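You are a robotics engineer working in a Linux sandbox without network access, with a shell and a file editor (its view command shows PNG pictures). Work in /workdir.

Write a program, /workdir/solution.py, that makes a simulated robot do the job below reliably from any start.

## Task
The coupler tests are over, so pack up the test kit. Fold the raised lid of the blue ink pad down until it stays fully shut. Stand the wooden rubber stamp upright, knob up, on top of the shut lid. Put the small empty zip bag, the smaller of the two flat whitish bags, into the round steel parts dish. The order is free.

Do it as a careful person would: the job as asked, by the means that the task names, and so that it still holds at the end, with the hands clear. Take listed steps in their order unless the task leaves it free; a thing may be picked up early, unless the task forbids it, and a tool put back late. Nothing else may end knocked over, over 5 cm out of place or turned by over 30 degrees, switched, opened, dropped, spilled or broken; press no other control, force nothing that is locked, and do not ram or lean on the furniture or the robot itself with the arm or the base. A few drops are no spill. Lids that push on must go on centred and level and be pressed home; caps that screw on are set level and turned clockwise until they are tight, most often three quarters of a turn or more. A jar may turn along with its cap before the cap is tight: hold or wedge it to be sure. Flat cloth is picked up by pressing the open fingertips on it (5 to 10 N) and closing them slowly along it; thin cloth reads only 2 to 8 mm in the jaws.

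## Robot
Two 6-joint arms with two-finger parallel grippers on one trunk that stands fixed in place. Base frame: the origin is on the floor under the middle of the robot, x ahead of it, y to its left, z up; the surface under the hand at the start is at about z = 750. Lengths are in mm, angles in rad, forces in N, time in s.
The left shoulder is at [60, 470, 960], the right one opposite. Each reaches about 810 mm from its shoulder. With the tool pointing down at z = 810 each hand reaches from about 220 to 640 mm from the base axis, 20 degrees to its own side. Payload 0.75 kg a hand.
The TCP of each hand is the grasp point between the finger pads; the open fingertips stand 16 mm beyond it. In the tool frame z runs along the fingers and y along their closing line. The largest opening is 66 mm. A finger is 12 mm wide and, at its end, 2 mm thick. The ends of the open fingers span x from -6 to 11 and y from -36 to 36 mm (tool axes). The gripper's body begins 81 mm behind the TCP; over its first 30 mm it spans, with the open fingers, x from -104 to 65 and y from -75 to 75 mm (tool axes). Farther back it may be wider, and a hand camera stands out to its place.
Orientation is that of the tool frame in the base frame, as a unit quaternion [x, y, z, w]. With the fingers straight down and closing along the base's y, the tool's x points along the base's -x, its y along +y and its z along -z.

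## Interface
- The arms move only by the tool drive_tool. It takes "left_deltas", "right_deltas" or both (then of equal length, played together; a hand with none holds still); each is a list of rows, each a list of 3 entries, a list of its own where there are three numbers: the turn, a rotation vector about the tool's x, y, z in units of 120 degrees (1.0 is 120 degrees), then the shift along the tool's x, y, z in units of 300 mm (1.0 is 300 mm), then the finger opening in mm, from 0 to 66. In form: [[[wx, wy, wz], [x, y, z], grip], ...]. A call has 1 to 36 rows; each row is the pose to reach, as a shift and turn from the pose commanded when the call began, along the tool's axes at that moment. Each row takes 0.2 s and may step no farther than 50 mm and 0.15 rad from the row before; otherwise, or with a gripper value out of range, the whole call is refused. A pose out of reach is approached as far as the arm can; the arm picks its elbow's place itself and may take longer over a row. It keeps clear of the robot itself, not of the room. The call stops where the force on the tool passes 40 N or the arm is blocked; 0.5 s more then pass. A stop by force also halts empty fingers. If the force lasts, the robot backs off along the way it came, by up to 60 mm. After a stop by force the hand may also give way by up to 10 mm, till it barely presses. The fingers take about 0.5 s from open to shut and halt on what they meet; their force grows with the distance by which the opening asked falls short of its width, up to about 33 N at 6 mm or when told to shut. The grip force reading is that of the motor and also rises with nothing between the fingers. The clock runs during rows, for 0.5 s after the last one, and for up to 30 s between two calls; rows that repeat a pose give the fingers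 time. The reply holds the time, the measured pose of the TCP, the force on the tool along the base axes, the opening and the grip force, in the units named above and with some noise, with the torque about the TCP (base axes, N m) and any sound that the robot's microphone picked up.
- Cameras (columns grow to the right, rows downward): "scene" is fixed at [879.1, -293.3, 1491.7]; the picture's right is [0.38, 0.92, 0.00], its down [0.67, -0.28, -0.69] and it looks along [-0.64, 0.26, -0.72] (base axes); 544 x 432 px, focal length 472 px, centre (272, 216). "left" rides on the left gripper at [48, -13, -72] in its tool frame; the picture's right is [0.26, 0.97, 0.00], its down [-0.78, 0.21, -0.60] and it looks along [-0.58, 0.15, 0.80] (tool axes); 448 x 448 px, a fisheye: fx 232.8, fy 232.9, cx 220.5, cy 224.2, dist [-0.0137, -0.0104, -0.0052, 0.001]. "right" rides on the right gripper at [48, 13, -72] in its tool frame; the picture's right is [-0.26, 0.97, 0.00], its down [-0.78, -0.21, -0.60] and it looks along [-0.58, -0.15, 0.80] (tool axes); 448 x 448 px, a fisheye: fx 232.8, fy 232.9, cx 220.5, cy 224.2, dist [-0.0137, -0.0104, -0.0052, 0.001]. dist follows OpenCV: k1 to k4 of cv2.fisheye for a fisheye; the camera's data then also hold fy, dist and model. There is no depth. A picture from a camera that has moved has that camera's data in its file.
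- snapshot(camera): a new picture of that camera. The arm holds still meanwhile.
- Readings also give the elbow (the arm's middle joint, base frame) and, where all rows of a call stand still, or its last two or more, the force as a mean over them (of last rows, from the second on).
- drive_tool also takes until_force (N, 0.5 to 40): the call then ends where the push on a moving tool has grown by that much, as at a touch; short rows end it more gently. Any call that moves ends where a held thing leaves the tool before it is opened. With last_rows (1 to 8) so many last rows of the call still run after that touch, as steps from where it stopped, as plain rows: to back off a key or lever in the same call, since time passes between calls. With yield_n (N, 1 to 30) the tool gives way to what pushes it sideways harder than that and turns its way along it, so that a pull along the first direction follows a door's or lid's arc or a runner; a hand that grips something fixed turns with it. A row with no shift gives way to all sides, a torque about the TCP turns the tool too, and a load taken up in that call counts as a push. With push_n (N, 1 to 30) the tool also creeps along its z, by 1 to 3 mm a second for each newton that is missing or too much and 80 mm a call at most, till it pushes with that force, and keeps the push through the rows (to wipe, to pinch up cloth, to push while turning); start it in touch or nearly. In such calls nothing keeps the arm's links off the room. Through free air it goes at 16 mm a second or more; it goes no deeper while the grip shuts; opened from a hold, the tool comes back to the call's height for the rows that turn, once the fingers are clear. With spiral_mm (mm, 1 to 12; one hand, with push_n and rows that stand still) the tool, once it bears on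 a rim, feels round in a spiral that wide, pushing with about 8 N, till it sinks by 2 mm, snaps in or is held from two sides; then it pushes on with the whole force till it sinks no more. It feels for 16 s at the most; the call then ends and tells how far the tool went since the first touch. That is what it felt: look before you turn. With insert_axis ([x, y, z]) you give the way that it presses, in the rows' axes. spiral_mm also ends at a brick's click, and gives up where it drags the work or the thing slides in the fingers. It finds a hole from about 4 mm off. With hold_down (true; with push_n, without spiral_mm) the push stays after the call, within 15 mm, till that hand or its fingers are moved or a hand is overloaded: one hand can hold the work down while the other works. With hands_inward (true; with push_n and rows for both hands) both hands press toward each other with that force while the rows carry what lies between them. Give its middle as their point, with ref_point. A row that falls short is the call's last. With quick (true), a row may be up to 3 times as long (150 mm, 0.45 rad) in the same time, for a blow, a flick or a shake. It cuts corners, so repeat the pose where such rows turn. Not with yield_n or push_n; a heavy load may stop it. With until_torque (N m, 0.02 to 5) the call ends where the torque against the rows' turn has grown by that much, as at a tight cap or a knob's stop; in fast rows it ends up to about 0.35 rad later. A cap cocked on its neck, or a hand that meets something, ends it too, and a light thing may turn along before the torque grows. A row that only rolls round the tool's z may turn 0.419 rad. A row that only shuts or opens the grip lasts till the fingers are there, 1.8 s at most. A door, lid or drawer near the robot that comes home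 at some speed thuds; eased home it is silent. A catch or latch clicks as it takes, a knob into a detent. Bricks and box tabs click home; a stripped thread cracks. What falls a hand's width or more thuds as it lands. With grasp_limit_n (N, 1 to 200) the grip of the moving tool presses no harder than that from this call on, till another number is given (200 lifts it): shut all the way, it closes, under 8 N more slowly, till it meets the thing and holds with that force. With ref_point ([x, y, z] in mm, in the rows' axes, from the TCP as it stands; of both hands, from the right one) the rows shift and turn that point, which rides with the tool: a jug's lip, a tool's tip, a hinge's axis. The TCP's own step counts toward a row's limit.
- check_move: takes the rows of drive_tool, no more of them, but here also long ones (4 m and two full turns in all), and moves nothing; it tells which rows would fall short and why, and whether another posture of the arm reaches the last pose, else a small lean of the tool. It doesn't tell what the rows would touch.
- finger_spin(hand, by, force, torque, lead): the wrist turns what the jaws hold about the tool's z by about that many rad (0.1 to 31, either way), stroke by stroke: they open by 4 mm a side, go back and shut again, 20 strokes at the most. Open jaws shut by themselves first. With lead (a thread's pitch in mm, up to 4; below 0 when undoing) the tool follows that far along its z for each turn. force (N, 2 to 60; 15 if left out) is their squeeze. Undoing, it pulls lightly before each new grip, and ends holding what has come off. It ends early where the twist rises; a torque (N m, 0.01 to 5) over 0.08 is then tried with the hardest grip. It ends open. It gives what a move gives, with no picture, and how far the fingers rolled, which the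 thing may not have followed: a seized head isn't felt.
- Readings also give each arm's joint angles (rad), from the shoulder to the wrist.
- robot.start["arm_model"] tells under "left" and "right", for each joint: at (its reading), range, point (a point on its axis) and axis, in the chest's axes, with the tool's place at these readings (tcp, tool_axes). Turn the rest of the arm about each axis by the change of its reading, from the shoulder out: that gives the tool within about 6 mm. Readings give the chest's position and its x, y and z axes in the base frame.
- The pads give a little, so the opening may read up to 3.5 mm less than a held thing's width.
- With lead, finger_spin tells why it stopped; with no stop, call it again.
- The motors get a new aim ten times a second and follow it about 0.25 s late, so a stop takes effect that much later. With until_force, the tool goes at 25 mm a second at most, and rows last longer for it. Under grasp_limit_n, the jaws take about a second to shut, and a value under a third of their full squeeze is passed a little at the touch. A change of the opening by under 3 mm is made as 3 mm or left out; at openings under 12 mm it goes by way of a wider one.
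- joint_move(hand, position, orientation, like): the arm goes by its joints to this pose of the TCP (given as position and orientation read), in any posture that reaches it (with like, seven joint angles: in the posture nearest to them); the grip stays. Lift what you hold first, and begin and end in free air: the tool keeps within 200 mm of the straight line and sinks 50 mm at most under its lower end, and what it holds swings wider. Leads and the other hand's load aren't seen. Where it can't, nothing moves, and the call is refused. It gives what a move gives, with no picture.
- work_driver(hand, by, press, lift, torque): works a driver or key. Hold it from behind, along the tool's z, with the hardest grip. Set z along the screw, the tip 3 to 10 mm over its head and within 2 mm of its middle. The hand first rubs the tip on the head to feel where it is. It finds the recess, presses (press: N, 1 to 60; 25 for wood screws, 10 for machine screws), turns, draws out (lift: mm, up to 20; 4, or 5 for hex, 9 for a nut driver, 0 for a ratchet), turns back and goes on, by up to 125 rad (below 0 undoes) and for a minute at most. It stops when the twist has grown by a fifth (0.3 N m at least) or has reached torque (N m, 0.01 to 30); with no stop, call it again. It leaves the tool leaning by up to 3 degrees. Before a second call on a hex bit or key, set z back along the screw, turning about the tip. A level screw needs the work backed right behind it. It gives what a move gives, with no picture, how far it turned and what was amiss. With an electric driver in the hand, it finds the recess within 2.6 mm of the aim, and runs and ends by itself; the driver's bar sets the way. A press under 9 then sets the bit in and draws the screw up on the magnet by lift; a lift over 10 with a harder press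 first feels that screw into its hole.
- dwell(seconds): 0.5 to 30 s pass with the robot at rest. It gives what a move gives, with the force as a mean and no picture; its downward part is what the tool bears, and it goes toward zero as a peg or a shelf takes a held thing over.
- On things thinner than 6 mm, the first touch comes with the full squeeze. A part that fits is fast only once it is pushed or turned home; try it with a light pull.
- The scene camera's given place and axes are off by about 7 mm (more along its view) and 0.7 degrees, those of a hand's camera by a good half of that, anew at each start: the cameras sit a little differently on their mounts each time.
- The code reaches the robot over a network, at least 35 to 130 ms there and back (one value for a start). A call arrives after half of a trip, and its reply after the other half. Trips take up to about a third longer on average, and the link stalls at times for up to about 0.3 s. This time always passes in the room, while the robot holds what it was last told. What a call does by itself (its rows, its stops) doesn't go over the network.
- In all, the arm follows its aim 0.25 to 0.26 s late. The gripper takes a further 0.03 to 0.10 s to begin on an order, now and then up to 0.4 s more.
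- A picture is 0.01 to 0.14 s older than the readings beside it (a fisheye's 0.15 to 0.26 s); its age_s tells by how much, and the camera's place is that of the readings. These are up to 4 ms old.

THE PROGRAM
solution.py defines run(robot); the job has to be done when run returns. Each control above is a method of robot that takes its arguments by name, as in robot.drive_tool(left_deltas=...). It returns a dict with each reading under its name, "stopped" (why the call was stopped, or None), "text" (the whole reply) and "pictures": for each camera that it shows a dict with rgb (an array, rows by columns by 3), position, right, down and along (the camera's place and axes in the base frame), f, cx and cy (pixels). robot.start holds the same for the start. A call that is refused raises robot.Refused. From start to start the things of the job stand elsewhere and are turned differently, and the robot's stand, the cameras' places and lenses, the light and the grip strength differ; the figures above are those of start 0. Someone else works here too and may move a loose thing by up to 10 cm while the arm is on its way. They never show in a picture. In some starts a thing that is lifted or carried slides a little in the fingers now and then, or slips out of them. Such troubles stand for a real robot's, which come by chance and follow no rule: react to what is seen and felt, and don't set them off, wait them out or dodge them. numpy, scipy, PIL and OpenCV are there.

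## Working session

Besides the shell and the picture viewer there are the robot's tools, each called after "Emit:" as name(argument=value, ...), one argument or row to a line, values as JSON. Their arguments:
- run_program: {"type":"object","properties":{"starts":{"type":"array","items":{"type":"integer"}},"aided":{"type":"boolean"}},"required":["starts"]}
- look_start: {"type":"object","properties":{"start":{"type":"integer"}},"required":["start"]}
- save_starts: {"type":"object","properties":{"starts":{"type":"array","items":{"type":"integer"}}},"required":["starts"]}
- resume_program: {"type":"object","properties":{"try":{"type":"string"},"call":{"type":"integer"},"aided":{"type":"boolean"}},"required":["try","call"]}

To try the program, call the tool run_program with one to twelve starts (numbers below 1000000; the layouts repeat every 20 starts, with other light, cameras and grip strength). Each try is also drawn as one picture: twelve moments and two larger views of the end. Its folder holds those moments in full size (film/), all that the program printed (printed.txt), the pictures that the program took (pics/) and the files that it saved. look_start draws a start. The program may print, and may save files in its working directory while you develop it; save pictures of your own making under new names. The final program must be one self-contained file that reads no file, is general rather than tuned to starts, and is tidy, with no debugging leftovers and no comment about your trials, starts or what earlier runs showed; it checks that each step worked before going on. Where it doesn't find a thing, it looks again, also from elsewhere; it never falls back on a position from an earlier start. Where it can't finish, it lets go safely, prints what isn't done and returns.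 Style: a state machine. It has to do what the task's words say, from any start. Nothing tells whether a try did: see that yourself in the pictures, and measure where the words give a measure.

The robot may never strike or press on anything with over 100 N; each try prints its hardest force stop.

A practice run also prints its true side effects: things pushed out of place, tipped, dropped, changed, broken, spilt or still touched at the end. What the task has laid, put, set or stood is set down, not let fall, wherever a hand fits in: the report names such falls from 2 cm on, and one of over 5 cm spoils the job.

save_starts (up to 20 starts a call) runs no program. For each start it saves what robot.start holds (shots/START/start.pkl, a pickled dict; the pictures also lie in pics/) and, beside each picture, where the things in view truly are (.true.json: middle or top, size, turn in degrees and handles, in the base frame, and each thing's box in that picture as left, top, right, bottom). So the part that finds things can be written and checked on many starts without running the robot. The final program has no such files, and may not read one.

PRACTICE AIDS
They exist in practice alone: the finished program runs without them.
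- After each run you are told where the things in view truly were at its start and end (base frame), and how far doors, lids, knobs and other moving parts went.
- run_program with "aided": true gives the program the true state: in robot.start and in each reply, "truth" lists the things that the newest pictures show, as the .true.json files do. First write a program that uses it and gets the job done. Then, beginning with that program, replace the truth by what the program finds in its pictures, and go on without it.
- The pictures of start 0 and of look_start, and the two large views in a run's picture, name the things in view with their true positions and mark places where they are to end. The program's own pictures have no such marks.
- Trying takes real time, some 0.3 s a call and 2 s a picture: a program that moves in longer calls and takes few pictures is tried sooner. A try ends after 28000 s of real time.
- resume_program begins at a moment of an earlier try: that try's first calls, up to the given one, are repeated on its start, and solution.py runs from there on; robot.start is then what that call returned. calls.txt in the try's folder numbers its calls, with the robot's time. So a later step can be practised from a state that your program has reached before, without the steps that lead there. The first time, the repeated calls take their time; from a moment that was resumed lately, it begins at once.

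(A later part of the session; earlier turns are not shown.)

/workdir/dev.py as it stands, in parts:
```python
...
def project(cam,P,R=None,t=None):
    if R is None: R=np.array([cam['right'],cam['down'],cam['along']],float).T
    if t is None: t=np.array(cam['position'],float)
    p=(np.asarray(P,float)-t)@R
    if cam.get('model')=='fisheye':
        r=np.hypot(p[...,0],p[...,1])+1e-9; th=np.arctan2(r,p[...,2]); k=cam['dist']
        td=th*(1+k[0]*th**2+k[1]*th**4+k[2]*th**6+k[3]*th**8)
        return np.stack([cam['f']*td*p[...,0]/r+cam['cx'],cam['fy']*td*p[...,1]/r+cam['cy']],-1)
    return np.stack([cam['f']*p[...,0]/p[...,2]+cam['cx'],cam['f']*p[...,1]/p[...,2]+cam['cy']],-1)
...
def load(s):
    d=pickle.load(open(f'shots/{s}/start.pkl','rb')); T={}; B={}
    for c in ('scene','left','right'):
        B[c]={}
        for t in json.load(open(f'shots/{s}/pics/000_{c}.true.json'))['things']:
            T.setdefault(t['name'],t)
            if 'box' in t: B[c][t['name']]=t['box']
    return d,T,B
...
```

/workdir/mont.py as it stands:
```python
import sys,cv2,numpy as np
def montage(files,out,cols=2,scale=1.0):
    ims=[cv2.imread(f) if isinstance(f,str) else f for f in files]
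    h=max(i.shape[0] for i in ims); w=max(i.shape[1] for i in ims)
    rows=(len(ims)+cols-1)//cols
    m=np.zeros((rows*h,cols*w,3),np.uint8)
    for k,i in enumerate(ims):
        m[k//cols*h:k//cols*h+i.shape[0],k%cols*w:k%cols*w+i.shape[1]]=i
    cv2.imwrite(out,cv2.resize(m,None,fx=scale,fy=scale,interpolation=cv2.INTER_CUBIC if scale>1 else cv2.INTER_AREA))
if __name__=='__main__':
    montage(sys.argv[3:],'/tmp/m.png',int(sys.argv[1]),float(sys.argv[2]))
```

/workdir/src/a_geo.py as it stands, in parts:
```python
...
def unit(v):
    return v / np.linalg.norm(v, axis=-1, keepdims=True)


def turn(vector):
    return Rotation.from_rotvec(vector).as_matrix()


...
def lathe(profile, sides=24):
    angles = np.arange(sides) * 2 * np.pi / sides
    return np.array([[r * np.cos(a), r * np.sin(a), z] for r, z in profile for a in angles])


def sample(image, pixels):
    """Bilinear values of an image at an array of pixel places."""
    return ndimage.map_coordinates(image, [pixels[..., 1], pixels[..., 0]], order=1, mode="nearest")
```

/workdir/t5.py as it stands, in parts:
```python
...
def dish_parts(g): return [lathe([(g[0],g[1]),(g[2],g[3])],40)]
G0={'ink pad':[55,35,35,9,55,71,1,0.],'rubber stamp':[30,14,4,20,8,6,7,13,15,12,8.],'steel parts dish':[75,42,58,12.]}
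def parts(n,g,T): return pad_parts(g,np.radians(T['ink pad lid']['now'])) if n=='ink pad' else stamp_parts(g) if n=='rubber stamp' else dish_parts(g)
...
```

```bash
cd /workdir; cat > src/b_see.py <<'E'


# ---------------------------------------------------------------- pictures

FINGERTIP = 16.0
FINGER_OUTLINE = np.array([[14.8, 15.2, -14.0], [9.5, 0.0, 16.0], [-0.6, 0.0, 16.0], [-11.0, 2.6, -14.0]])
FINGER_BLADE = np.vstack([FINGER_OUTLINE, [[18, 25, -33], [18, 5, -33], [-26, 6, -50], [-26, 25, -50]]])
FINGER_ROOT = np.vstack([lathe([(24, 5), (24, 58)], 12)[:, [0, 2, 1]] + [6, 0, -56], box((-34, 20), (4, 70), (-75,))])


def finger(points, side, gap):
    """Points of one finger in the tool frame at the given opening."""
    return (points + [0, gap / 2, 0]) * [1, side, 1]


class View:
    """A picture, its camera, and the colour cues in which things stand out."""

    def __init__(self, picture):
        self.rgb = picture["rgb"].astype(np.float32)
        self.axes = Rotation.from_matrix(np.array([picture[k] for k in ("right", "down", "along")]).T).as_matrix()
        self.eye = np.array(picture["position"], float)
        self.focal = np.array([picture["f"], picture.get("fy", picture["f"])])
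        self.centre = np.array([picture["cx"], picture["cy"]])
        self.dist = picture["dist"] if picture.get("model") == "fisheye" else None
        self.pivot = self.eye
        self.doubt = np.diag([0.012, 0.012, 9.0]) ** 2
        red, green, blue = cv2.split(cv2.GaussianBlur(self.rgb, (0, 0), 0.7))
        warm, top = (red + green) / 2, np.maximum(np.maximum(red, green), blue)
        yellow = (warm - blue) / np.sqrt(np.maximum(warm, blue) + 10)
        self.cues = {"yellow": yellow, "cold": -yellow, "dark": -np.sqrt(top + 5),
                     "white": np.log(np.minimum(red, green) + 20),
                     "red": (red - green) / np.sqrt(red + 10)}
        self.usable = np.zeros(top.shape, np.float32)
        self.usable[2:-2, 2:-2] = 1
        if self.dist is not None:
            rows, columns = np.indices(top.shape)
            self.usable[np.hypot(columns - self.centre[0], rows - self.centre[1]) > 1.07 * self.focal[0]] = 0

    def bend(self, angle):
        s, k = angle * angle, self.dist
        return 1 + s * (k[0] + s * (k[1] + s * (k[2] + s * k[3])))

    def pixels(self, points):
        p = (points - self.eye) @ self.axes
        if self.dist is None:
            return self.centre + self.focal * p[..., :2] / np.maximum(p[..., 2:], 1.0)
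        radius = np.hypot(p[..., 0], p[..., 1]) + 1e-9
        angle = np.minimum(np.arctan2(radius, p[..., 2]), 1.6)
        return self.centre + self.focal * p[..., :2] * (angle * self.bend(angle) / radius)[..., None]

    def on_level(self, pixels, height):
        """Where the rays of these pixels meet a level plane; very far off if they miss it."""
        flat = (pixels - self.centre) / self.focal
        depth = np.ones(flat.shape[:-1])
        if self.dist is not None:
            radius = np.minimum(np.linalg.norm(flat, axis=-1), 1.2) + 1e-9
            angle = radius
            for _ in range(5):
                angle = radius / self.bend(angle)
            depth = radius / np.tan(angle)
        rays = np.concatenate([flat, depth[..., None]], -1) @ self.axes.T
        return self.eye + rays * ((height - self.eye[2]) / np.minimum(rays[..., 2:], -1e-3))

    def hide(self, parts, margin=3):
        """Marks what these convex parts cover as not to be looked at."""
        mask = np.zeros(self.usable.shape, np.uint8)
        for part in parts:
            chords = part[:, None, None] + np.linspace(0, 0.5, 4)[:, None] * (part[None, :, None] - part[:, None, None])
            pixels = np.clip(self.pixels(chords.reshape(-1, 3)), -2000, 2000)
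            cv2.fillConvexPoly(mask, cv2.convexHull(pixels.round().astype(np.int32)), 1)
        self.usable[cv2.dilate(mask, np.ones((2 * margin + 1,) * 2, np.uint8)) > 0] = 0

    def slopes(self, cue, blur):
        """Smoothed gradient of a cue along the columns and the rows."""
        return [g * self.usable for g in np.gradient(cv2.GaussianBlur(self.cues[cue], (0, 0), blur))[::-1]]

    def normals(self, points, ways):
        """Pixels of outline points and the outward normals there."""
        pixels = self.pixels(points)
        along = unit(self.pixels(points + 0.2 * ways) - pixels + 1e-9)
        return pixels, np.stack([along[..., 1], -along[..., 0]], -1)

    def edges(self, cue, contrast, pixels, normals, reach):
        """Offset and strength (0 to 1) of the nearest outward fall of a cue, and where it can be seen."""
        steps = np.arange(-reach - 1, reach + 1.01, 0.5)
        values = sample(self.cues[cue], pixels[:, None] + steps[:, None] * normals[:, None])
        fall, steps = (values[:, :-4] - values[:, 4:]) / 2, steps[2:-2]
        rows = np.arange(len(pixels))
        best = np.argmax(fall * np.exp(-0.5 * (steps / reach) ** 2), 1)
        for _ in range(3):
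            best = np.clip(best, 1, len(steps) - 2)
            before, peak, after = (fall[rows, best + k] for k in (-1, 0, 1))
            offset = steps[best] + 0.5 * np.clip(0.5 * (before - after) / np.minimum(before - 2 * peak + after, -1e-6), -1, 1)
            best = best + np.argmax([before, peak, after], 0) - 1
        seen = (sample(self.usable, pixels) > 0.99) & (sample(self.usable, pixels + offset[:, None] * normals) > 0.99)
        return offset, np.clip(peak / contrast, 0, 1) * seen, seen


def mount_offset(view, tcp, rotation, gap):
    """How far a hand camera sits from its given place (tool axes), judged by the fingers; with a score."""
    starts, ends = [], []
    for side in (-1, 1):
        chain = finger(FINGER_OUTLINE, side, gap)[::-side]
        for a, b, count in zip(chain, chain[1:], (12, 5, 12)):
            starts += [a + (b - a) * (k + 1) / (count + 1) for k in range(count)]
            ends += [unit(b - a)] * count
    points, ways = np.array(starts) @ rotation.T + tcp, np.array(ends) @ rotation.T

    def outline(offset):
        return view.normals(points - rotation @ offset, ways)

    pixels, normals = (a.reshape(2, -1, 2) for a in outline(np.zeros(3)))
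    shifts = grid(26, 2)
    falls = fall_along(view.slopes("dark", 2.0), pixels + shifts[:, None, None], normals)
    middles = pixels.mean(1) + shifts[np.clip(falls, -0.3, 1).mean(2).argmax(0)]
    offset = least_squares(lambda o: np.r_[(outline(o)[0].reshape(2, -1, 2).mean(1) - middles).ravel(), o / 3],
                           np.zeros(3)).x
    for reach in (5, 3, 2):
        pixels, normals = outline(offset)
        miss, weight, _ = view.edges("dark", 1.5, pixels, normals, reach)
        found = pixels + miss[:, None] * normals
        offset = least_squares(lambda o: np.r_[((outline(o)[0] - found) * normals).sum(1) * weight, o / 5],
                               offset, loss="cauchy").x
    return offset, float(np.mean(weight * np.exp(-miss ** 2 / 2)))


def grid(half, step):
    ticks = np.arange(-np.floor(half / step), np.floor(half / step) + 1) * step
    return np.stack(np.meshgrid(ticks, ticks), -1).reshape(-1, 2)


def fall_along(slopes, pixels, normals):
    return -(sample(slopes[0], pixels) * normals[..., 0] + sample(slopes[1], pixels) * normals[..., 1])


def silhouette(parts, view, spacing):
    """Samples along the outline of a union of convex parts, each as two vertex numbers and a share between them."""
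    points = np.vstack(parts)
    forward = unit(points.mean(0) - view.eye)
    across = unit(np.cross(view.axes[:, 1], forward))
    local = (points - view.eye) @ np.array([across, np.cross(forward, across), forward]).T
    local[:, 2] = np.maximum(local[:, 2], 5.0)
    flat = (view.focal[0] * local[:, :2] / local[:, 2:]).astype(np.float32)
    pixels = view.pixels(points)
    first = np.cumsum([0] + [len(part) for part in parts])
    hulls = [a + cv2.convexHull(flat[a:b], returnPoints=False).ravel() for a, b in zip(first, first[1:])]
    samples = []
    for hull in hulls:
        after = np.roll(hull, -1)
        lengths = np.linalg.norm(pixels[after] - pixels[hull], axis=1) + 1e-6
        ends = np.cumsum(lengths)
        at = np.arange(min(spacing, ends[-1]) / 2, ends[-1], spacing)
        edge = np.searchsorted(ends, at)
        i, j, share = hull[edge], after[edge], 1 - (ends[edge] - at) / lengths[edge]
        spots = local[i] + share[:, None] * (local[j] - local[i])
        spots = view.focal[0] * spots[:, :2] / spots[:, 2:]
        outside = np.ones(len(spots), bool)
        for other in hulls:
            if other is not hull:
                corners = flat[other]
                sides = unit(np.roll(corners, -1, 0) - corners + 1e-6)
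                apart = spots[:, None] - corners
                outside &= (sides[:, 0] * apart[..., 1] - sides[:, 1] * apart[..., 0]).min(1) < -0.3
        samples.append((i[outside], j[outside], share[outside, None]))
    return [np.concatenate(column) for column in zip(*samples)]


# ---------------------------------------------------------------- things

X, Y, Z, YAW, ROLL, PITCH, LID = range(7)


def attitude(pose):
    return Rotation.from_euler("ZXY", pose[YAW:LID]).as_matrix()


class Thing:
    """A known shape. Its pose is x, y, z, yaw, roll, pitch and the angle of a lid."""

    cue, contrast, least_score = "cold", 1.0, 0.5
    yaws = np.radians(np.arange(0, 360, 12))
    leeway = np.array([40, 40, 0, 0.5, 0, 0, 0])

    def shape(self, pose):
        return self.solids

    def parts(self, pose):
        rotation = attitude(pose)
        return [part @ rotation.T + pose[:3] for part in self.shape(pose)]

    def stances(self):
        """The ways it is expected to rest, as z, roll, pitch and lid angle."""
        return [(self.height, 0, 0, 0)]

    def odd_stances(self):
        """Other ways it can rest."""
        return []


class Pad(Thing):
    """The origin is under the middle of the tray; the hinge runs along its x, on the side of its +y."""

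    name, height, middle = "ink pad", DESK, DESK + 22
    contrast, least_score = 1.2, 0.6
    hinge, lid_length, top = np.array([0.0, 36.0, 9.0]), 70.5, 17.0
    tray, ink = box((-54.7, 54.7), (-35.3, 35), (0, 9)), box((-51, 51), (-31, 31), (1, 14))
    lid = box((-54.3, 54.3), (-lid_length, 0), (0, 8))
    leeway = np.array([40, 40, 0, 0.5, 0, 0, 0.3])

    def __init__(self):
        self.expected = np.radians(110)

    def shape(self, pose):
        return [self.tray, self.ink, self.lid @ turn([-pose[LID], 0, 0]).T + self.hinge]

    def stances(self):
        return [(DESK, 0, 0, self.expected)]

    def odd_stances(self):
        return [(DESK, 0, 0, angle) for angle in np.radians([0, 25, 50, 80, 110, 140, 170])]

    def hints(self, view):
        return cv2.GaussianBlur(np.clip(view.cues["cold"] - 1.5, 0, 2) * view.usable, (0, 0), 9), 0.3


class Stamp(Thing):
    """The origin is the middle of the knob; z points from the block to the knob."""

    name, foot, knob = "rubber stamp", 64.0, 14.5
    height, middle = DESK + foot, DESK + 35
    cue, contrast, least_score = "yellow", 0.45, 0.55
    yaws = np.radians(np.arange(0, 180, 15))
    solids = [box((-30.3, 30.3), (-14.4, 14.4), (-59, -44.6)), lathe([(8, -45), (5.5, -31)], 12),
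              lathe([(5.5, -31), (6.7, -18)], 12),
              lathe([(6.7, -18), (12.4, -8), (14.5, 0), (12.8, 8), (8.8, 11), (0.1, 12)])]

    def odd_stances(self):
        on_side = [(DESK + self.knob, roll, 0, 0) for roll in np.radians([90, -90])]
        return on_side + [(DESK + self.knob, 0, pitch, 0) for pitch in np.radians([108, -108])]

    def hints(self, view):
        yellow = view.cues["yellow"]
        around = cv2.medianBlur(np.clip(yellow * 16, 0, 255).astype(np.uint8), 91).astype(np.float32) / 16
        return cv2.GaussianBlur(np.clip(yellow - np.maximum(around, 2), 0, 3) * view.usable, (0, 0), 4), 0.25


class Dish(Thing):
    """The origin is the middle of the rim."""

    name, height, middle, floor, radius = "steel dish", DESK + 41, DESK + 30, DESK + 14, 75.5
    contrast, least_score = 0.5, 0.45
    yaws, leeway = [0.0], np.array([40, 40, 0, 0, 0, 0, 0])
    solids = [lathe([(radius, 0)], 48)]

    def hints(self, view):
        """Votes, on a map of the desk, of the edges from grey to wood for the middle of a rim."""
        cell = 3.0
        places = np.stack(np.meshgrid(np.arange(60, 860, cell), np.arange(-800, 800, cell), [self.height]), -1)[:, :, 0]
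        pixels = view.pixels(places)
        plan = cv2.GaussianBlur(sample(view.cues["cold"], pixels), (0, 0), 1.0)
        slopes = np.array(np.gradient(plan)[::-1]) * sample(view.usable, pixels)
        slopes /= np.maximum(np.hypot(*slopes), self.contrast)
        offsets = np.array(np.meshgrid(*[np.arange(-30, 31) * cell] * 2))
        distance = np.hypot(*offsets) + 1e-6
        ring = np.exp(-0.5 * ((distance - self.radius) / 3) ** 2)
        votes = -sum(cv2.filter2D(s, -1, o / distance * ring / ring.sum()) for s, o in zip(slopes, offsets))
        spots = view.on_level(np.stack(np.indices(view.usable.shape)[::-1], -1), self.middle)
        return sample(votes, (spots[..., :2] - places[0, 0, :2]) / cell), 0.15


class Sighting:
    """A fitted pose with its score, and the tilt and height error of the camera that it implies."""

    def __init__(self, pose, score, error=np.zeros(3), doubt=None):
        self.pose, self.score, self.error, self.doubt = pose, score, error, doubt


def fit(view, thing, pose, leeway=None, doubt=None, reaches=(8, 5, 3, 2)):
    """Draws a thing's outline onto the edges in a view, letting the camera's tilt and height give as well."""
    leeway = thing.leeway if leeway is None else np.array(leeway, float)
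    free = np.flatnonzero(leeway)
    spread = np.linalg.cholesky(view.doubt if doubt is None else doubt)

    def unpack(values):
        moved = pose.copy()
        moved[free] += values[4:] * leeway[free]
        return moved, spread @ values[:3]

    def parts(values):
        moved, error = unpack(values)
        tilt = turn([error[0], error[1], 0])
        return [(part - view.pivot - error[2] * UP) @ tilt + view.pivot for part in thing.parts(moved)]

    def misses(values):
        points = np.vstack(parts(values))
        apart = view.pixels(points[i] + share * (points[j] - points[i])) - found
        miss = ((apart * normals).sum(1) + 0.35 * values[3]) / soft
        return np.r_[np.sign(miss) * np.sqrt(np.log1p(miss ** 2)) * soft * weight, values]

    values = np.zeros(4 + len(free))
    for reach in reaches:
        now = parts(values)
        i, j, share = silhouette(now, view, 3.0)
        points = np.vstack(now)
        pixels, normals = view.normals(points[i] + share * (points[j] - points[i]), unit(points[j] - points[i]))
        offset, strength, seen = view.edges(thing.cue, thing.contrast, pixels, normals, reach)
        if strength.sum() < 8:
            return Sighting(pose, 0.0)
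        found, soft = pixels + offset[:, None] * normals, reach / 2.5
        weight = strength * min(2.0, 12 / np.sqrt(np.sum(strength ** 2)))
        result = least_squares(misses, values, method="lm", max_nfev=60)
        values = result.x
    score = np.sum(strength * np.exp(-0.5 * (offset / 1.2) ** 2)) / max(seen.sum(), 0.7 * len(seen))
    covariance = np.linalg.inv(result.jac.T @ result.jac)[:3, :3]
    moved, error = unpack(values)
    return Sighting(moved, float(score), error, spread @ covariance @ spread.T)


def match(view, thing, slopes, spot, stances, half):
    """Poses that bring the thing's middle near a spot, ranked by how well their outlines lie on edges."""
    step = max(2.5 * np.linalg.norm(spot - view.eye) / view.focal[0], half / 14)
    shifts = np.pad(grid(half, step), ((0, 0), (0, 1)))
    ranked = []
    for z, roll, pitch, lid in stances:
        for yaw in thing.yaws:
            pose = np.array([0, 0, z, yaw, roll, pitch, lid])
            points = np.vstack(thing.parts(pose))
            middle = (points.min(0) + points.max(0)) / 2
            pose[:2] = (view.on_level(view.pixels(spot), middle[2]) - middle)[:2]
            parts = thing.parts(pose)
            points = np.vstack(parts)
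            i, j, share = silhouette(parts, view, max(3.0, np.ptp(view.pixels(points), axis=0).sum() / 28))
            rim = points[i] + share * (points[j] - points[i])
            normals = view.normals(rim, unit(points[j] - points[i]))[1]
            falls = fall_along(slopes, view.pixels(rim + shifts[:, None]), normals)
            scores = np.clip(falls / (0.7 * thing.contrast), -0.3, 1).mean(1)
            pose[:3] += shifts[scores.argmax()]
            ranked.append((scores.max(), pose))
    return ranked


def on_desk(spot):
    return 170 < spot[0] < 800 and abs(spot[1]) < 720


def find(view, thing, near=None, within=170.0):
    """The best sighting of a thing in a view, or None."""
    hints, least = thing.hints(view)
    rows, columns = np.nonzero((hints == cv2.dilate(hints, np.ones((25, 25), np.uint8))) & (hints > least))
    order = np.argsort(-hints[rows, columns])
    spots = view.on_level(np.c_[columns, rows][order].astype(float), thing.middle)
    spots = [s for s in spots if on_desk(s) and (near is None or np.linalg.norm((s - near[:3])[:2]) < within)][:6]
    slopes = view.slopes(thing.cue, 1.8)
    best = Sighting(None, 0.0)
    for stances in (thing.stances(), thing.odd_stances()):
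        ranked = [entry for spot in spots for entry in match(view, thing, slopes, spot, stances, 30.0)]
        for _, pose in sorted(ranked, key=lambda entry: -entry[0])[:5]:
            best = max(best, fit(view, thing, pose), key=lambda s: s.score)
        if best.score > thing.least_score + 0.2:
            break
    return best if best.score > thing.least_score else None
E
cat > vis.py <<'E'
import glob,pickle,time,sys
for f in sorted(glob.glob('/workdir/src/[a-y]_*.py')): exec(compile(open(f).read(),f,'exec'))
from dev import load,crop
from mont import montage
np.set_printoptions(suppress=True,precision=1,linewidth=170)
def handview(pic,rd,h,off=None):
    v=View(pic); R=Rotation.from_quat(rd[h+'_orientation']).as_matrix(); p=np.array(rd[h+'_position']); gap=rd[h+'_finger_gap']
    if off is None: off,sc=mount_offset(v,p,R,gap)
    v.eye=v.eye+R@off; v.pivot=p; v.doubt=np.diag([.05,.05,6])**2; v.off=off
    v.hide([finger(q,s,gap)@R.T+p for q in (FINGER_BLADE,FINGER_ROOT) for s in(-1,1)])
    return v
def overlay(v,th,s,im=None,sc=1,col=(0,255,0)):
    if im is None: im=cv2.resize((v.rgb[...,::-1]*(0.6+0.4*v.usable[...,None])).astype(np.uint8),None,fx=sc,fy=sc,interpolation=cv2.INTER_CUBIC)
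    if s is None: return im
    tilt=turn([s.error[0],s.error[1],0]); ps=[(p-v.pivot-s.error[2]*UP)@tilt+v.pivot for p in th.parts(s.pose)]
    i,j,w=silhouette(ps,v,3); V=np.vstack(ps)
    for p in v.pixels(V[i]+w*(V[j]-V[i])): cv2.circle(im,tuple(int(a) for a in (p+.5)*sc),1 if sc>1 else 0,col,-1)
    return im
E
cat > t7.py <<'E'
exec(open('vis.py').read())
from multiprocessing import Pool
def one(s):
    cv2.setNumThreads(1)
    d,T,B=load(s); out=[]
    for c in('scene','left','right'):
        v=View(d['pictures'][c]) if c=='scene' else handview(d['pictures'][c],d,c)
        for th,n in((Pad(),'ink pad'),(Stamp(),'rubber stamp'),(Dish(),'steel parts dish')):
            t0=time.time(); th.least_score0=th.least_score; r=find(v,th); t=T[n]
            vis=float(sample(v.usable,v.pixels(np.array([t['centre']])))[0])
            if r is None: out.append((s,c,n,vis,0,0,0,0,time.time()-t0)); continue
            e=np.linalg.norm(r.pose[:2]-t['centre'][:2]); ye=np.degrees(r.pose[3])-t['yaw']; ye=(ye+180)%360-180 if n=='ink pad' else (ye+90)%180-90 if n[0]=='r' else 0
            out.append((s,c,n,vis,r.score,e,ye,np.degrees(r.pose[6]) if n=='ink pad' else np.degrees(abs(r.pose[4:6]).sum()),time.time()-t0))
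    return out
if __name__=='__main__':
    R=sum(Pool(2).map(one,range(int(sys.argv[1]),int(sys.argv[2]))),[])
    for n in('ink pad','rubber stamp','steel parts dish'):
        for c in('scene','left','right'):
            a=[r for r in R if r[2]==n and r[1]==c]; good=[r for r in a if r[4] and r[5]<40 and abs(r[6])<15]; bad=[r for r in a if r[4] and r not in good]
            print(n,c,'good',len(good),'scores',np.percentile([r[4]*100 for r in good] or [0],[0,10,50]),'err',np.percentile([r[5] for r in good] or [0],[50,90,100]),'odd',np.percentile([r[7] for r in good] or [0],[0,50,100]),'t',np.mean([r[8] for r in a]).round(1))
            print('    missed',[r[0] for r in a if not r[4] and r[3]],'bad',[(r[0],round(r[4],2),int(r[5]),int(r[6]),int(r[7])) for r in bad])
E
export OMP_NUM_THREADS=1 OPENBLAS_NUM_THREADS=1; time python3 t7.py 0 40
```

```text
ink pad scene good 38 scores [63.7 70.9 91.1] err [14.6 22.7 37.7] odd [ -4.3 109.8 180.7] t 0.6
    missed [25] bad [(36, 0.94, 17, -179, 0)]
ink pad left good 18 scores [68.3 72.4 77.3] err [ 6.9 13.4 30.2] odd [ -8.2 110.2 179.4] t 1.2
    missed [] bad [(0, 0.86, 24, -179, -5), (1, 0.79, 81, -179, 153), (3, 0.95, 13, 179, -2), (4, 0.79, 59, 178, 179), (5, 0.76, 16, 91, 2), (9, 0.73, 19, 176, 221), (10, 0.84, 99, -179, 175), (11, 0.95, 8, -179, 0), (12, 0.68, 19, -177, -1), (14, 0.75, 80, -177, 177), (15, 0.84, 18, 87, 5), (21, 0.83, 21, -89, 7), (23, 0.97, 4, 179, 0), (26, 0.7, 77, 88, 183), (28, 0.99, 16, 179, 0), (29, 0.74, 22, 176, 221), (30, 0.99, 11, -179, -4), (31, 0.79, 69, -179, 138), (32, 0.96, 8, -177, -2), (34, 0.76, 64, -177, 191), (36, 0.95, 11, -178, 0), (38, 0.98, 12, 178, 0)]
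ink pad right good 21 scores [65.4 74.7 88.1] err [14.6 26.  35.9] odd [ -1.7 109.4 120.8] t 0.6
    missed [9] bad [(0, 0.79, 117, 177, 185), (4, 0.76, 29, -176, 0), (6, 0.87, 29, 176, 0), (10, 0.87, 19, -179, -1), (11, 0.77, 43, -91, -7), (23, 0.73, 31, -90, 1), (24, 0.95, 28, -175, -1), (25, 0.62, 45, 5, -3), (31, 0.79, 9, 178, 130), (32, 0.76, 165, -179, 195), (34, 0.8, 48, 2, 95)]
rubber stamp scene good 33 scores [64.8 71.6 82.6] err [11.3 23.2 32.4] odd [0. 0. 0.] t 0.6
    missed [0, 3, 5, 11, 24, 26] bad [(23, 0.61, 505, -72, 90)]
rubber stamp left good 32 scores [60.  72.7 83.3] err [11.6 26.1 35.8] odd [0. 0. 0.] t 0.6
    missed [5, 25, 35] bad [(0, 0.81, 47, 0, 0), (8, 0.76, 49, -14, 108)]
rubber stamp right good 33 scores [64.3 76.5 87.7] err [ 9.6 12.8 16.2] odd [0. 0. 0.] t 0.6
    missed [0, 31] bad [(9, 0.56, 713, 17, 90), (12, 0.6, 587, -33, 108), (28, 0.57, 320, -29, 0), (34, 0.64, 45, -4, 0)]
steel parts dish scene good 40 scores [50.9 68.3 82.5] err [11.5 21.2 27.5] odd [0. 0. 0.] t 0.3
    missed [] bad []
steel parts dish left good 10 scores [50.3 62.1 80.9] err [13.5 29.  33.8] odd [0. 0. 0.] t 0.4
    missed [32, 33] bad [(10, 0.49, 1100, 0, 0), (11, 0.53, 1201, 0, 0), (15, 0.54, 1020, 0, 0), (31, 0.54, 1199, 0, 0)]
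steel parts dish right good 40 scores [61.8 75.5 88. ] err [ 8.5 14.2 30.8] odd [0. 0. 0.] t 0.3
    missed [] bad []
real	1m48.060s
user	3m25.308s
sys	0m0.974s
```

```bash
cd /workdir && ls && cat src/a_geo.py && cat src/b_see.py
```

```text
G.pkl
__pycache__
dev.py
mont.py
pcore.py
pics
runs
shots
solution.py
src
start0
summ.py
t1.py
t2.py
t3.py
t4.py
t5.py
t6.py
t7.py
vis.py
xlib.py
import cv2
import numpy as np
from scipy import ndimage
from scipy.optimize import least_squares
from scipy.spatial.transform import Rotation

UP = np.array([0.0, 0.0, 1.0])
DESK = 750.0
MAT = 753.0


def unit(v):
    return v / np.linalg.norm(v, axis=-1, keepdims=True)


def turn(vector):
    return Rotation.from_rotvec(vector).as_matrix()


def turn_of(matrix):
    return Rotation.from_matrix(matrix).as_rotvec()


def heading(angle):
    return np.array([np.cos(angle), np.sin(angle), 0.0])


def wrap(angle):
    return (angle + np.pi) % (2 * np.pi) - np.pi


def box(xs, ys, zs):
    return np.array([[x, y, z] for x in xs for y in ys for z in zs], float)


def lathe(profile, sides=24):
    angles = np.arange(sides) * 2 * np.pi / sides
    return np.array([[r * np.cos(a), r * np.sin(a), z] for r, z in profile for a in angles])


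def sample(image, pixels):
    """Bilinear values of an image at an array of pixel places."""
    return ndimage.map_coordinates(image, [pixels[..., 1], pixels[..., 0]], order=1, mode="nearest")


# ---------------------------------------------------------------- pictures

FINGERTIP = 16.0
FINGER_OUTLINE = np.array([[14.8, 15.2, -14.0], [9.5, 0.0, 16.0], [-0.6, 0.0, 16.0], [-11.0, 2.6, -14.0]])
FINGER_BLADE = np.vstack([FINGER_OUTLINE, [[18, 25, -33], [18, 5, -33], [-26, 6, -50], [-26, 25, -50]]])
FINGER_ROOT = np.vstack([lathe([(24, 5), (24, 58)], 12)[:, [0, 2, 1]] + [6, 0, -56], box((-34, 20), (4, 70), (-75,))])


def finger(points, side, gap):
    """Points of one finger in the tool frame at the given opening."""
    return (points + [0, gap / 2, 0]) * [1, side, 1]


class View:
    """A picture, its camera, and the colour cues in which things stand out."""

    def __init__(self, picture):
        self.rgb = picture["rgb"].astype(np.float32)
        self.axes = Rotation.from_matrix(np.array([picture[k] for k in ("right", "down", "along")]).T).as_matrix()
        self.eye = np.array(picture["position"], float)
        self.focal = np.array([picture["f"], picture.get("fy", picture["f"])])
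        self.centre = np.array([picture["cx"], picture["cy"]])
        self.dist = picture["dist"] if picture.get("model") == "fisheye" else None
        self.pivot = self.eye
        self.doubt = np.diag([0.012, 0.012, 9.0]) ** 2
        red, green, blue = cv2.split(cv2.GaussianBlur(self.rgb, (0, 0), 0.7))
        warm, top = (red + green) / 2, np.maximum(np.maximum(red, green), blue)
        yellow = (warm - blue) / np.sqrt(np.maximum(warm, blue) + 10)
        self.cues = {"yellow": yellow, "cold": -yellow, "dark": -np.sqrt(top + 5),
                     "white": np.log(np.minimum(red, green) + 20),
                     "red": (red - green) / np.sqrt(red + 10)}
        self.usable = np.zeros(top.shape, np.float32)
        self.usable[2:-2, 2:-2] = 1
        if self.dist is not None:
            rows, columns = np.indices(top.shape)
            self.usable[np.hypot(columns - self.centre[0], rows - self.centre[1]) > 1.07 * self.focal[0]] = 0

    def bend(self, angle):
        s, k = angle * angle, self.dist
        return 1 + s * (k[0] + s * (k[1] + s * (k[2] + s * k[3])))

    def pixels(self, points):
        p = (points - self.eye) @ self.axes
        if self.dist is None:
            return self.centre + self.focal * p[..., :2] / np.maximum(p[..., 2:], 1.0)
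        radius = np.hypot(p[..., 0], p[..., 1]) + 1e-9
        angle = np.minimum(np.arctan2(radius, p[..., 2]), 1.6)
        return self.centre + self.focal * p[..., :2] * (angle * self.bend(angle) / radius)[..., None]

    def on_level(self, pixels, height):
        """Where the rays of these pixels meet a level plane; very far off if they miss it."""
        flat = (pixels - self.centre) / self.focal
        depth = np.ones(flat.shape[:-1])
        if self.dist is not None:
            radius = np.minimum(np.linalg.norm(flat, axis=-1), 1.2) + 1e-9
            angle = radius
            for _ in range(5):
                angle = radius / self.bend(angle)
            depth = radius / np.tan(angle)
        rays = np.concatenate([flat, depth[..., None]], -1) @ self.axes.T
        return self.eye + rays * ((height - self.eye[2]) / np.minimum(rays[..., 2:], -1e-3))

    def hide(self, parts, margin=3):
        """Marks what these convex parts cover as not to be looked at."""
        mask = np.zeros(self.usable.shape, np.uint8)
        for part in parts:
            chords = part[:, None, None] + np.linspace(0, 0.5, 4)[:, None] * (part[None, :, None] - part[:, None, None])
            pixels = np.clip(self.pixels(chords.reshape(-1, 3)), -2000, 2000)
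            cv2.fillConvexPoly(mask, cv2.convexHull(pixels.round().astype(np.int32)), 1)
        self.usable[cv2.dilate(mask, np.ones((2 * margin + 1,) * 2, np.uint8)) > 0] = 0

    def slopes(self, cue, blur):
        """Smoothed gradient of a cue along the columns and the rows."""
        return [g * self.usable for g in np.gradient(cv2.GaussianBlur(self.cues[cue], (0, 0), blur))[::-1]]

    def normals(self, points, ways):
        """Pixels of outline points and the outward normals there."""
        pixels = self.pixels(points)
        along = unit(self.pixels(points + 0.2 * ways) - pixels + 1e-9)
        return pixels, np.stack([along[..., 1], -along[..., 0]], -1)

    def edges(self, cue, contrast, pixels, normals, reach):
        """Offset and strength (0 to 1) of the nearest outward fall of a cue, and where it can be seen."""
        steps = np.arange(-reach - 1, reach + 1.01, 0.5)
        values = sample(self.cues[cue], pixels[:, None] + steps[:, None] * normals[:, None])
        fall, steps = (values[:, :-4] - values[:, 4:]) / 2, steps[2:-2]
        rows = np.arange(len(pixels))
        best = np.argmax(fall * np.exp(-0.5 * (steps / reach) ** 2), 1)
        for _ in range(3):
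            best = np.clip(best, 1, len(steps) - 2)
            before, peak, after = (fall[rows, best + k] for k in (-1, 0, 1))
            offset = steps[best] + 0.5 * np.clip(0.5 * (before - after) / np.minimum(before - 2 * peak + after, -1e-6), -1, 1)
            best = best + np.argmax([before, peak, after], 0) - 1
        seen = (sample(self.usable, pixels) > 0.99) & (sample(self.usable, pixels + offset[:, None] * normals) > 0.99)
        return offset, np.clip(peak / contrast, 0, 1) * seen, seen


def mount_offset(view, tcp, rotation, gap):
    """How far a hand camera sits from its given place (tool axes), judged by the fingers; with a score."""
    starts, ends = [], []
    for side in (-1, 1):
        chain = finger(FINGER_OUTLINE, side, gap)[::-side]
        for a, b, count in zip(chain, chain[1:], (12, 5, 12)):
            starts += [a + (b - a) * (k + 1) / (count + 1) for k in range(count)]
            ends += [unit(b - a)] * count
    points, ways = np.array(starts) @ rotation.T + tcp, np.array(ends) @ rotation.T

    def outline(offset):
        return view.normals(points - rotation @ offset, ways)

    pixels, normals = (a.reshape(2, -1, 2) for a in outline(np.zeros(3)))
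    shifts = grid(26, 2)
    falls = fall_along(view.slopes("dark", 2.0), pixels + shifts[:, None, None], normals)
    middles = pixels.mean(1) + shifts[np.clip(falls, -0.3, 1).mean(2).argmax(0)]
    offset = least_squares(lambda o: np.r_[(outline(o)[0].reshape(2, -1, 2).mean(1) - middles).ravel(), o / 3],
                           np.zeros(3)).x
    for reach in (5, 3, 2):
        pixels, normals = outline(offset)
        miss, weight, _ = view.edges("dark", 1.5, pixels, normals, reach)
        found = pixels + miss[:, None] * normals
        offset = least_squares(lambda o: np.r_[((outline(o)[0] - found) * normals).sum(1) * weight, o / 5],
                               offset, loss="cauchy").x
    return offset, float(np.mean(weight * np.exp(-miss ** 2 / 2)))


def grid(half, step):
    ticks = np.arange(-np.floor(half / step), np.floor(half / step) + 1) * step
    return np.stack(np.meshgrid(ticks, ticks), -1).reshape(-1, 2)


def fall_along(slopes, pixels, normals):
    return -(sample(slopes[0], pixels) * normals[..., 0] + sample(slopes[1], pixels) * normals[..., 1])


def silhouette(parts, view, spacing):
    """Samples along the outline of a union of convex parts, each as two vertex numbers and a share between them."""
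    points = np.vstack(parts)
    forward = unit(points.mean(0) - view.eye)
    across = unit(np.cross(view.axes[:, 1], forward))
    local = (points - view.eye) @ np.array([across, np.cross(forward, across), forward]).T
    local[:, 2] = np.maximum(local[:, 2], 5.0)
    flat = (view.focal[0] * local[:, :2] / local[:, 2:]).astype(np.float32)
    pixels = view.pixels(points)
    first = np.cumsum([0] + [len(part) for part in parts])
    hulls = [a + cv2.convexHull(flat[a:b], returnPoints=False).ravel() for a, b in zip(first, first[1:])]
    samples = []
    for hull in hulls:
        after = np.roll(hull, -1)
        lengths = np.linalg.norm(pixels[after] - pixels[hull], axis=1) + 1e-6
        ends = np.cumsum(lengths)
        at = np.arange(min(spacing, ends[-1]) / 2, ends[-1], spacing)
        edge = np.searchsorted(ends, at)
        i, j, share = hull[edge], after[edge], 1 - (ends[edge] - at) / lengths[edge]
        spots = local[i] + share[:, None] * (local[j] - local[i])
        spots = view.focal[0] * spots[:, :2] / spots[:, 2:]
        outside = np.ones(len(spots), bool)
        for other in hulls:
            if other is not hull:
                corners = flat[other]
                sides = unit(np.roll(corners, -1, 0) - corners + 1e-6)
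                apart = spots[:, None] - corners
                outside &= (sides[:, 0] * apart[..., 1] - sides[:, 1] * apart[..., 0]).min(1) < -0.3
        samples.append((i[outside], j[outside], share[outside, None]))
    return [np.concatenate(column) for column in zip(*samples)]


# ---------------------------------------------------------------- things

X, Y, Z, YAW, ROLL, PITCH, LID = range(7)


def attitude(pose):
    return Rotation.from_euler("ZXY", pose[YAW:LID]).as_matrix()


class Thing:
    """A known shape. Its pose is x, y, z, yaw, roll, pitch and the angle of a lid."""

    cue, contrast, least_score = "cold", 1.0, 0.5
    yaws = np.radians(np.arange(0, 360, 12))
    leeway = np.array([40, 40, 0, 0.5, 0, 0, 0])

    def shape(self, pose):
        return self.solids

    def parts(self, pose):
        rotation = attitude(pose)
        return [part @ rotation.T + pose[:3] for part in self.shape(pose)]

    def stances(self):
        """The ways it is expected to rest, as z, roll, pitch and lid angle."""
        return [(self.height, 0, 0, 0)]

    def odd_stances(self):
        """Other ways it can rest."""
        return []


class Pad(Thing):
    """The origin is under the middle of the tray; the hinge runs along its x, on the side of its +y."""

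    name, height, middle = "ink pad", DESK, DESK + 22
    contrast, least_score = 1.2, 0.6
    hinge, lid_length, top = np.array([0.0, 36.0, 9.0]), 70.5, 17.0
    tray, ink = box((-54.7, 54.7), (-35.3, 35), (0, 9)), box((-51, 51), (-31, 31), (1, 14))
    lid = box((-54.3, 54.3), (-lid_length, 0), (0, 8))
    leeway = np.array([40, 40, 0, 0.5, 0, 0, 0.3])

    def __init__(self):
        self.expected = np.radians(110)

    def shape(self, pose):
        return [self.tray, self.ink, self.lid @ turn([-pose[LID], 0, 0]).T + self.hinge]

    def stances(self):
        return [(DESK, 0, 0, self.expected)]

    def odd_stances(self):
        return [(DESK, 0, 0, angle) for angle in np.radians([0, 25, 50, 80, 110, 140, 170])]

    def hints(self, view):
        return cv2.GaussianBlur(np.clip(view.cues["cold"] - 1.5, 0, 2) * view.usable, (0, 0), 9), 0.3


class Stamp(Thing):
    """The origin is the middle of the knob; z points from the block to the knob."""

    name, foot, knob = "rubber stamp", 64.0, 14.5
    height, middle = DESK + foot, DESK + 35
    cue, contrast, least_score = "yellow", 0.45, 0.55
    yaws = np.radians(np.arange(0, 180, 15))
    solids = [box((-30.3, 30.3), (-14.4, 14.4), (-59, -44.6)), lathe([(8, -45), (5.5, -31)], 12),
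              lathe([(5.5, -31), (6.7, -18)], 12),
              lathe([(6.7, -18), (12.4, -8), (14.5, 0), (12.8, 8), (8.8, 11), (0.1, 12)])]

    def odd_stances(self):
        on_side = [(DESK + self.knob, roll, 0, 0) for roll in np.radians([90, -90])]
        return on_side + [(DESK + self.knob, 0, pitch, 0) for pitch in np.radians([108, -108])]

    def hints(self, view):
        yellow = view.cues["yellow"]
        around = cv2.medianBlur(np.clip(yellow * 16, 0, 255).astype(np.uint8), 91).astype(np.float32) / 16
        return cv2.GaussianBlur(np.clip(yellow - np.maximum(around, 2), 0, 3) * view.usable, (0, 0), 4), 0.25


class Dish(Thing):
    """The origin is the middle of the rim."""

    name, height, middle, floor, radius = "steel dish", DESK + 41, DESK + 30, DESK + 14, 75.5
    contrast, least_score = 0.5, 0.45
    yaws, leeway = [0.0], np.array([40, 40, 0, 0, 0, 0, 0])
    solids = [lathe([(radius, 0)], 48)]

    def hints(self, view):
        """Votes, on a map of the desk, of the edges from grey to wood for the middle of a rim."""
        cell = 3.0
        places = np.stack(np.meshgrid(np.arange(60, 860, cell), np.arange(-800, 800, cell), [self.height]), -1)[:, :, 0]
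        pixels = view.pixels(places)
        plan = cv2.GaussianBlur(sample(view.cues["cold"], pixels), (0, 0), 1.0)
        slopes = np.array(np.gradient(plan)[::-1]) * sample(view.usable, pixels)
        slopes /= np.maximum(np.hypot(*slopes), self.contrast)
        offsets = np.array(np.meshgrid(*[np.arange(-30, 31) * cell] * 2))
        distance = np.hypot(*offsets) + 1e-6
        ring = np.exp(-0.5 * ((distance - self.radius) / 3) ** 2)
        votes = -sum(cv2.filter2D(s, -1, o / distance * ring / ring.sum()) for s, o in zip(slopes, offsets))
        spots = view.on_level(np.stack(np.indices(view.usable.shape)[::-1], -1), self.middle)
        return sample(votes, (spots[..., :2] - places[0, 0, :2]) / cell), 0.15


class Sighting:
    """A fitted pose with its score, and the tilt and height error of the camera that it implies."""

    def __init__(self, pose, score, error=np.zeros(3), doubt=None):
        self.pose, self.score, self.error, self.doubt = pose, score, error, doubt


def fit(view, thing, pose, leeway=None, doubt=None, reaches=(8, 5, 3, 2)):
    """Draws a thing's outline onto the edges in a view, letting the camera's tilt and height give as well."""
    leeway = thing.leeway if leeway is None else np.array(leeway, float)
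    free = np.flatnonzero(leeway)
    spread = np.linalg.cholesky(view.doubt if doubt is None else doubt)

    def unpack(values):
        moved = pose.copy()
        moved[free] += values[4:] * leeway[free]
        return moved, spread @ values[:3]

    def parts(values):
        moved, error = unpack(values)
        tilt = turn([error[0], error[1], 0])
        return [(part - view.pivot - error[2] * UP) @ tilt + view.pivot for part in thing.parts(moved)]

    def misses(values):
        points = np.vstack(parts(values))
        apart = view.pixels(points[i] + share * (points[j] - points[i])) - found
        miss = ((apart * normals).sum(1) + 0.35 * values[3]) / soft
        return np.r_[np.sign(miss) * np.sqrt(np.log1p(miss ** 2)) * soft * weight, values]

    values = np.zeros(4 + len(free))
    for reach in reaches:
        now = parts(values)
        i, j, share = silhouette(now, view, 3.0)
        points = np.vstack(now)
        pixels, normals = view.normals(points[i] + share * (points[j] - points[i]), unit(points[j] - points[i]))
        offset, strength, seen = view.edges(thing.cue, thing.contrast, pixels, normals, reach)
        if strength.sum() < 8:
            return Sighting(pose, 0.0)
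        found, soft = pixels + offset[:, None] * normals, reach / 2.5
        weight = strength * min(2.0, 12 / np.sqrt(np.sum(strength ** 2)))
        result = least_squares(misses, values, method="lm", max_nfev=60)
        values = result.x
    score = np.sum(strength * np.exp(-0.5 * (offset / 1.2) ** 2)) / max(seen.sum(), 0.7 * len(seen))
    covariance = np.linalg.inv(result.jac.T @ result.jac)[:3, :3]
    moved, error = unpack(values)
    return Sighting(moved, float(score), error, spread @ covariance @ spread.T)


def match(view, thing, slopes, spot, stances, half):
    """Poses that bring the thing's middle near a spot, ranked by how well their outlines lie on edges."""
    step = max(2.5 * np.linalg.norm(spot - view.eye) / view.focal[0], half / 14)
    shifts = np.pad(grid(half, step), ((0, 0), (0, 1)))
    ranked = []
    for z, roll, pitch, lid in stances:
        for yaw in thing.yaws:
            pose = np.array([0, 0, z, yaw, roll, pitch, lid])
            points = np.vstack(thing.parts(pose))
            middle = (points.min(0) + points.max(0)) / 2
            pose[:2] = (view.on_level(view.pixels(spot), middle[2]) - middle)[:2]
            parts = thing.parts(pose)
            points = np.vstack(parts)
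            i, j, share = silhouette(parts, view, max(3.0, np.ptp(view.pixels(points), axis=0).sum() / 28))
            rim = points[i] + share * (points[j] - points[i])
            normals = view.normals(rim, unit(points[j] - points[i]))[1]
            falls = fall_along(slopes, view.pixels(rim + shifts[:, None]), normals)
            scores = np.clip(falls / (0.7 * thing.contrast), -0.3, 1).mean(1)
            pose[:3] += shifts[scores.argmax()]
            ranked.append((scores.max(), pose))
    return ranked


def on_desk(spot):
    return 170 < spot[0] < 800 and abs(spot[1]) < 720


def find(view, thing, near=None, within=170.0):
    """The best sighting of a thing in a view, or None."""
    hints, least = thing.hints(view)
    rows, columns = np.nonzero((hints == cv2.dilate(hints, np.ones((25, 25), np.uint8))) & (hints > least))
    order = np.argsort(-hints[rows, columns])
    spots = view.on_level(np.c_[columns, rows][order].astype(float), thing.middle)
    spots = [s for s in spots if on_desk(s) and (near is None or np.linalg.norm((s - near[:3])[:2]) < within)][:6]
    slopes = view.slopes(thing.cue, 1.8)
    best = Sighting(None, 0.0)
    for stances in (thing.stances(), thing.odd_stances()):
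        ranked = [entry for spot in spots for entry in match(view, thing, slopes, spot, stances, 30.0)]
        for _, pose in sorted(ranked, key=lambda entry: -entry[0])[:5]:
            best = max(best, fit(view, thing, pose), key=lambda s: s.score)
        if best.score > thing.least_score + 0.2:
            break
    return best if best.score > thing.least_score else None
```

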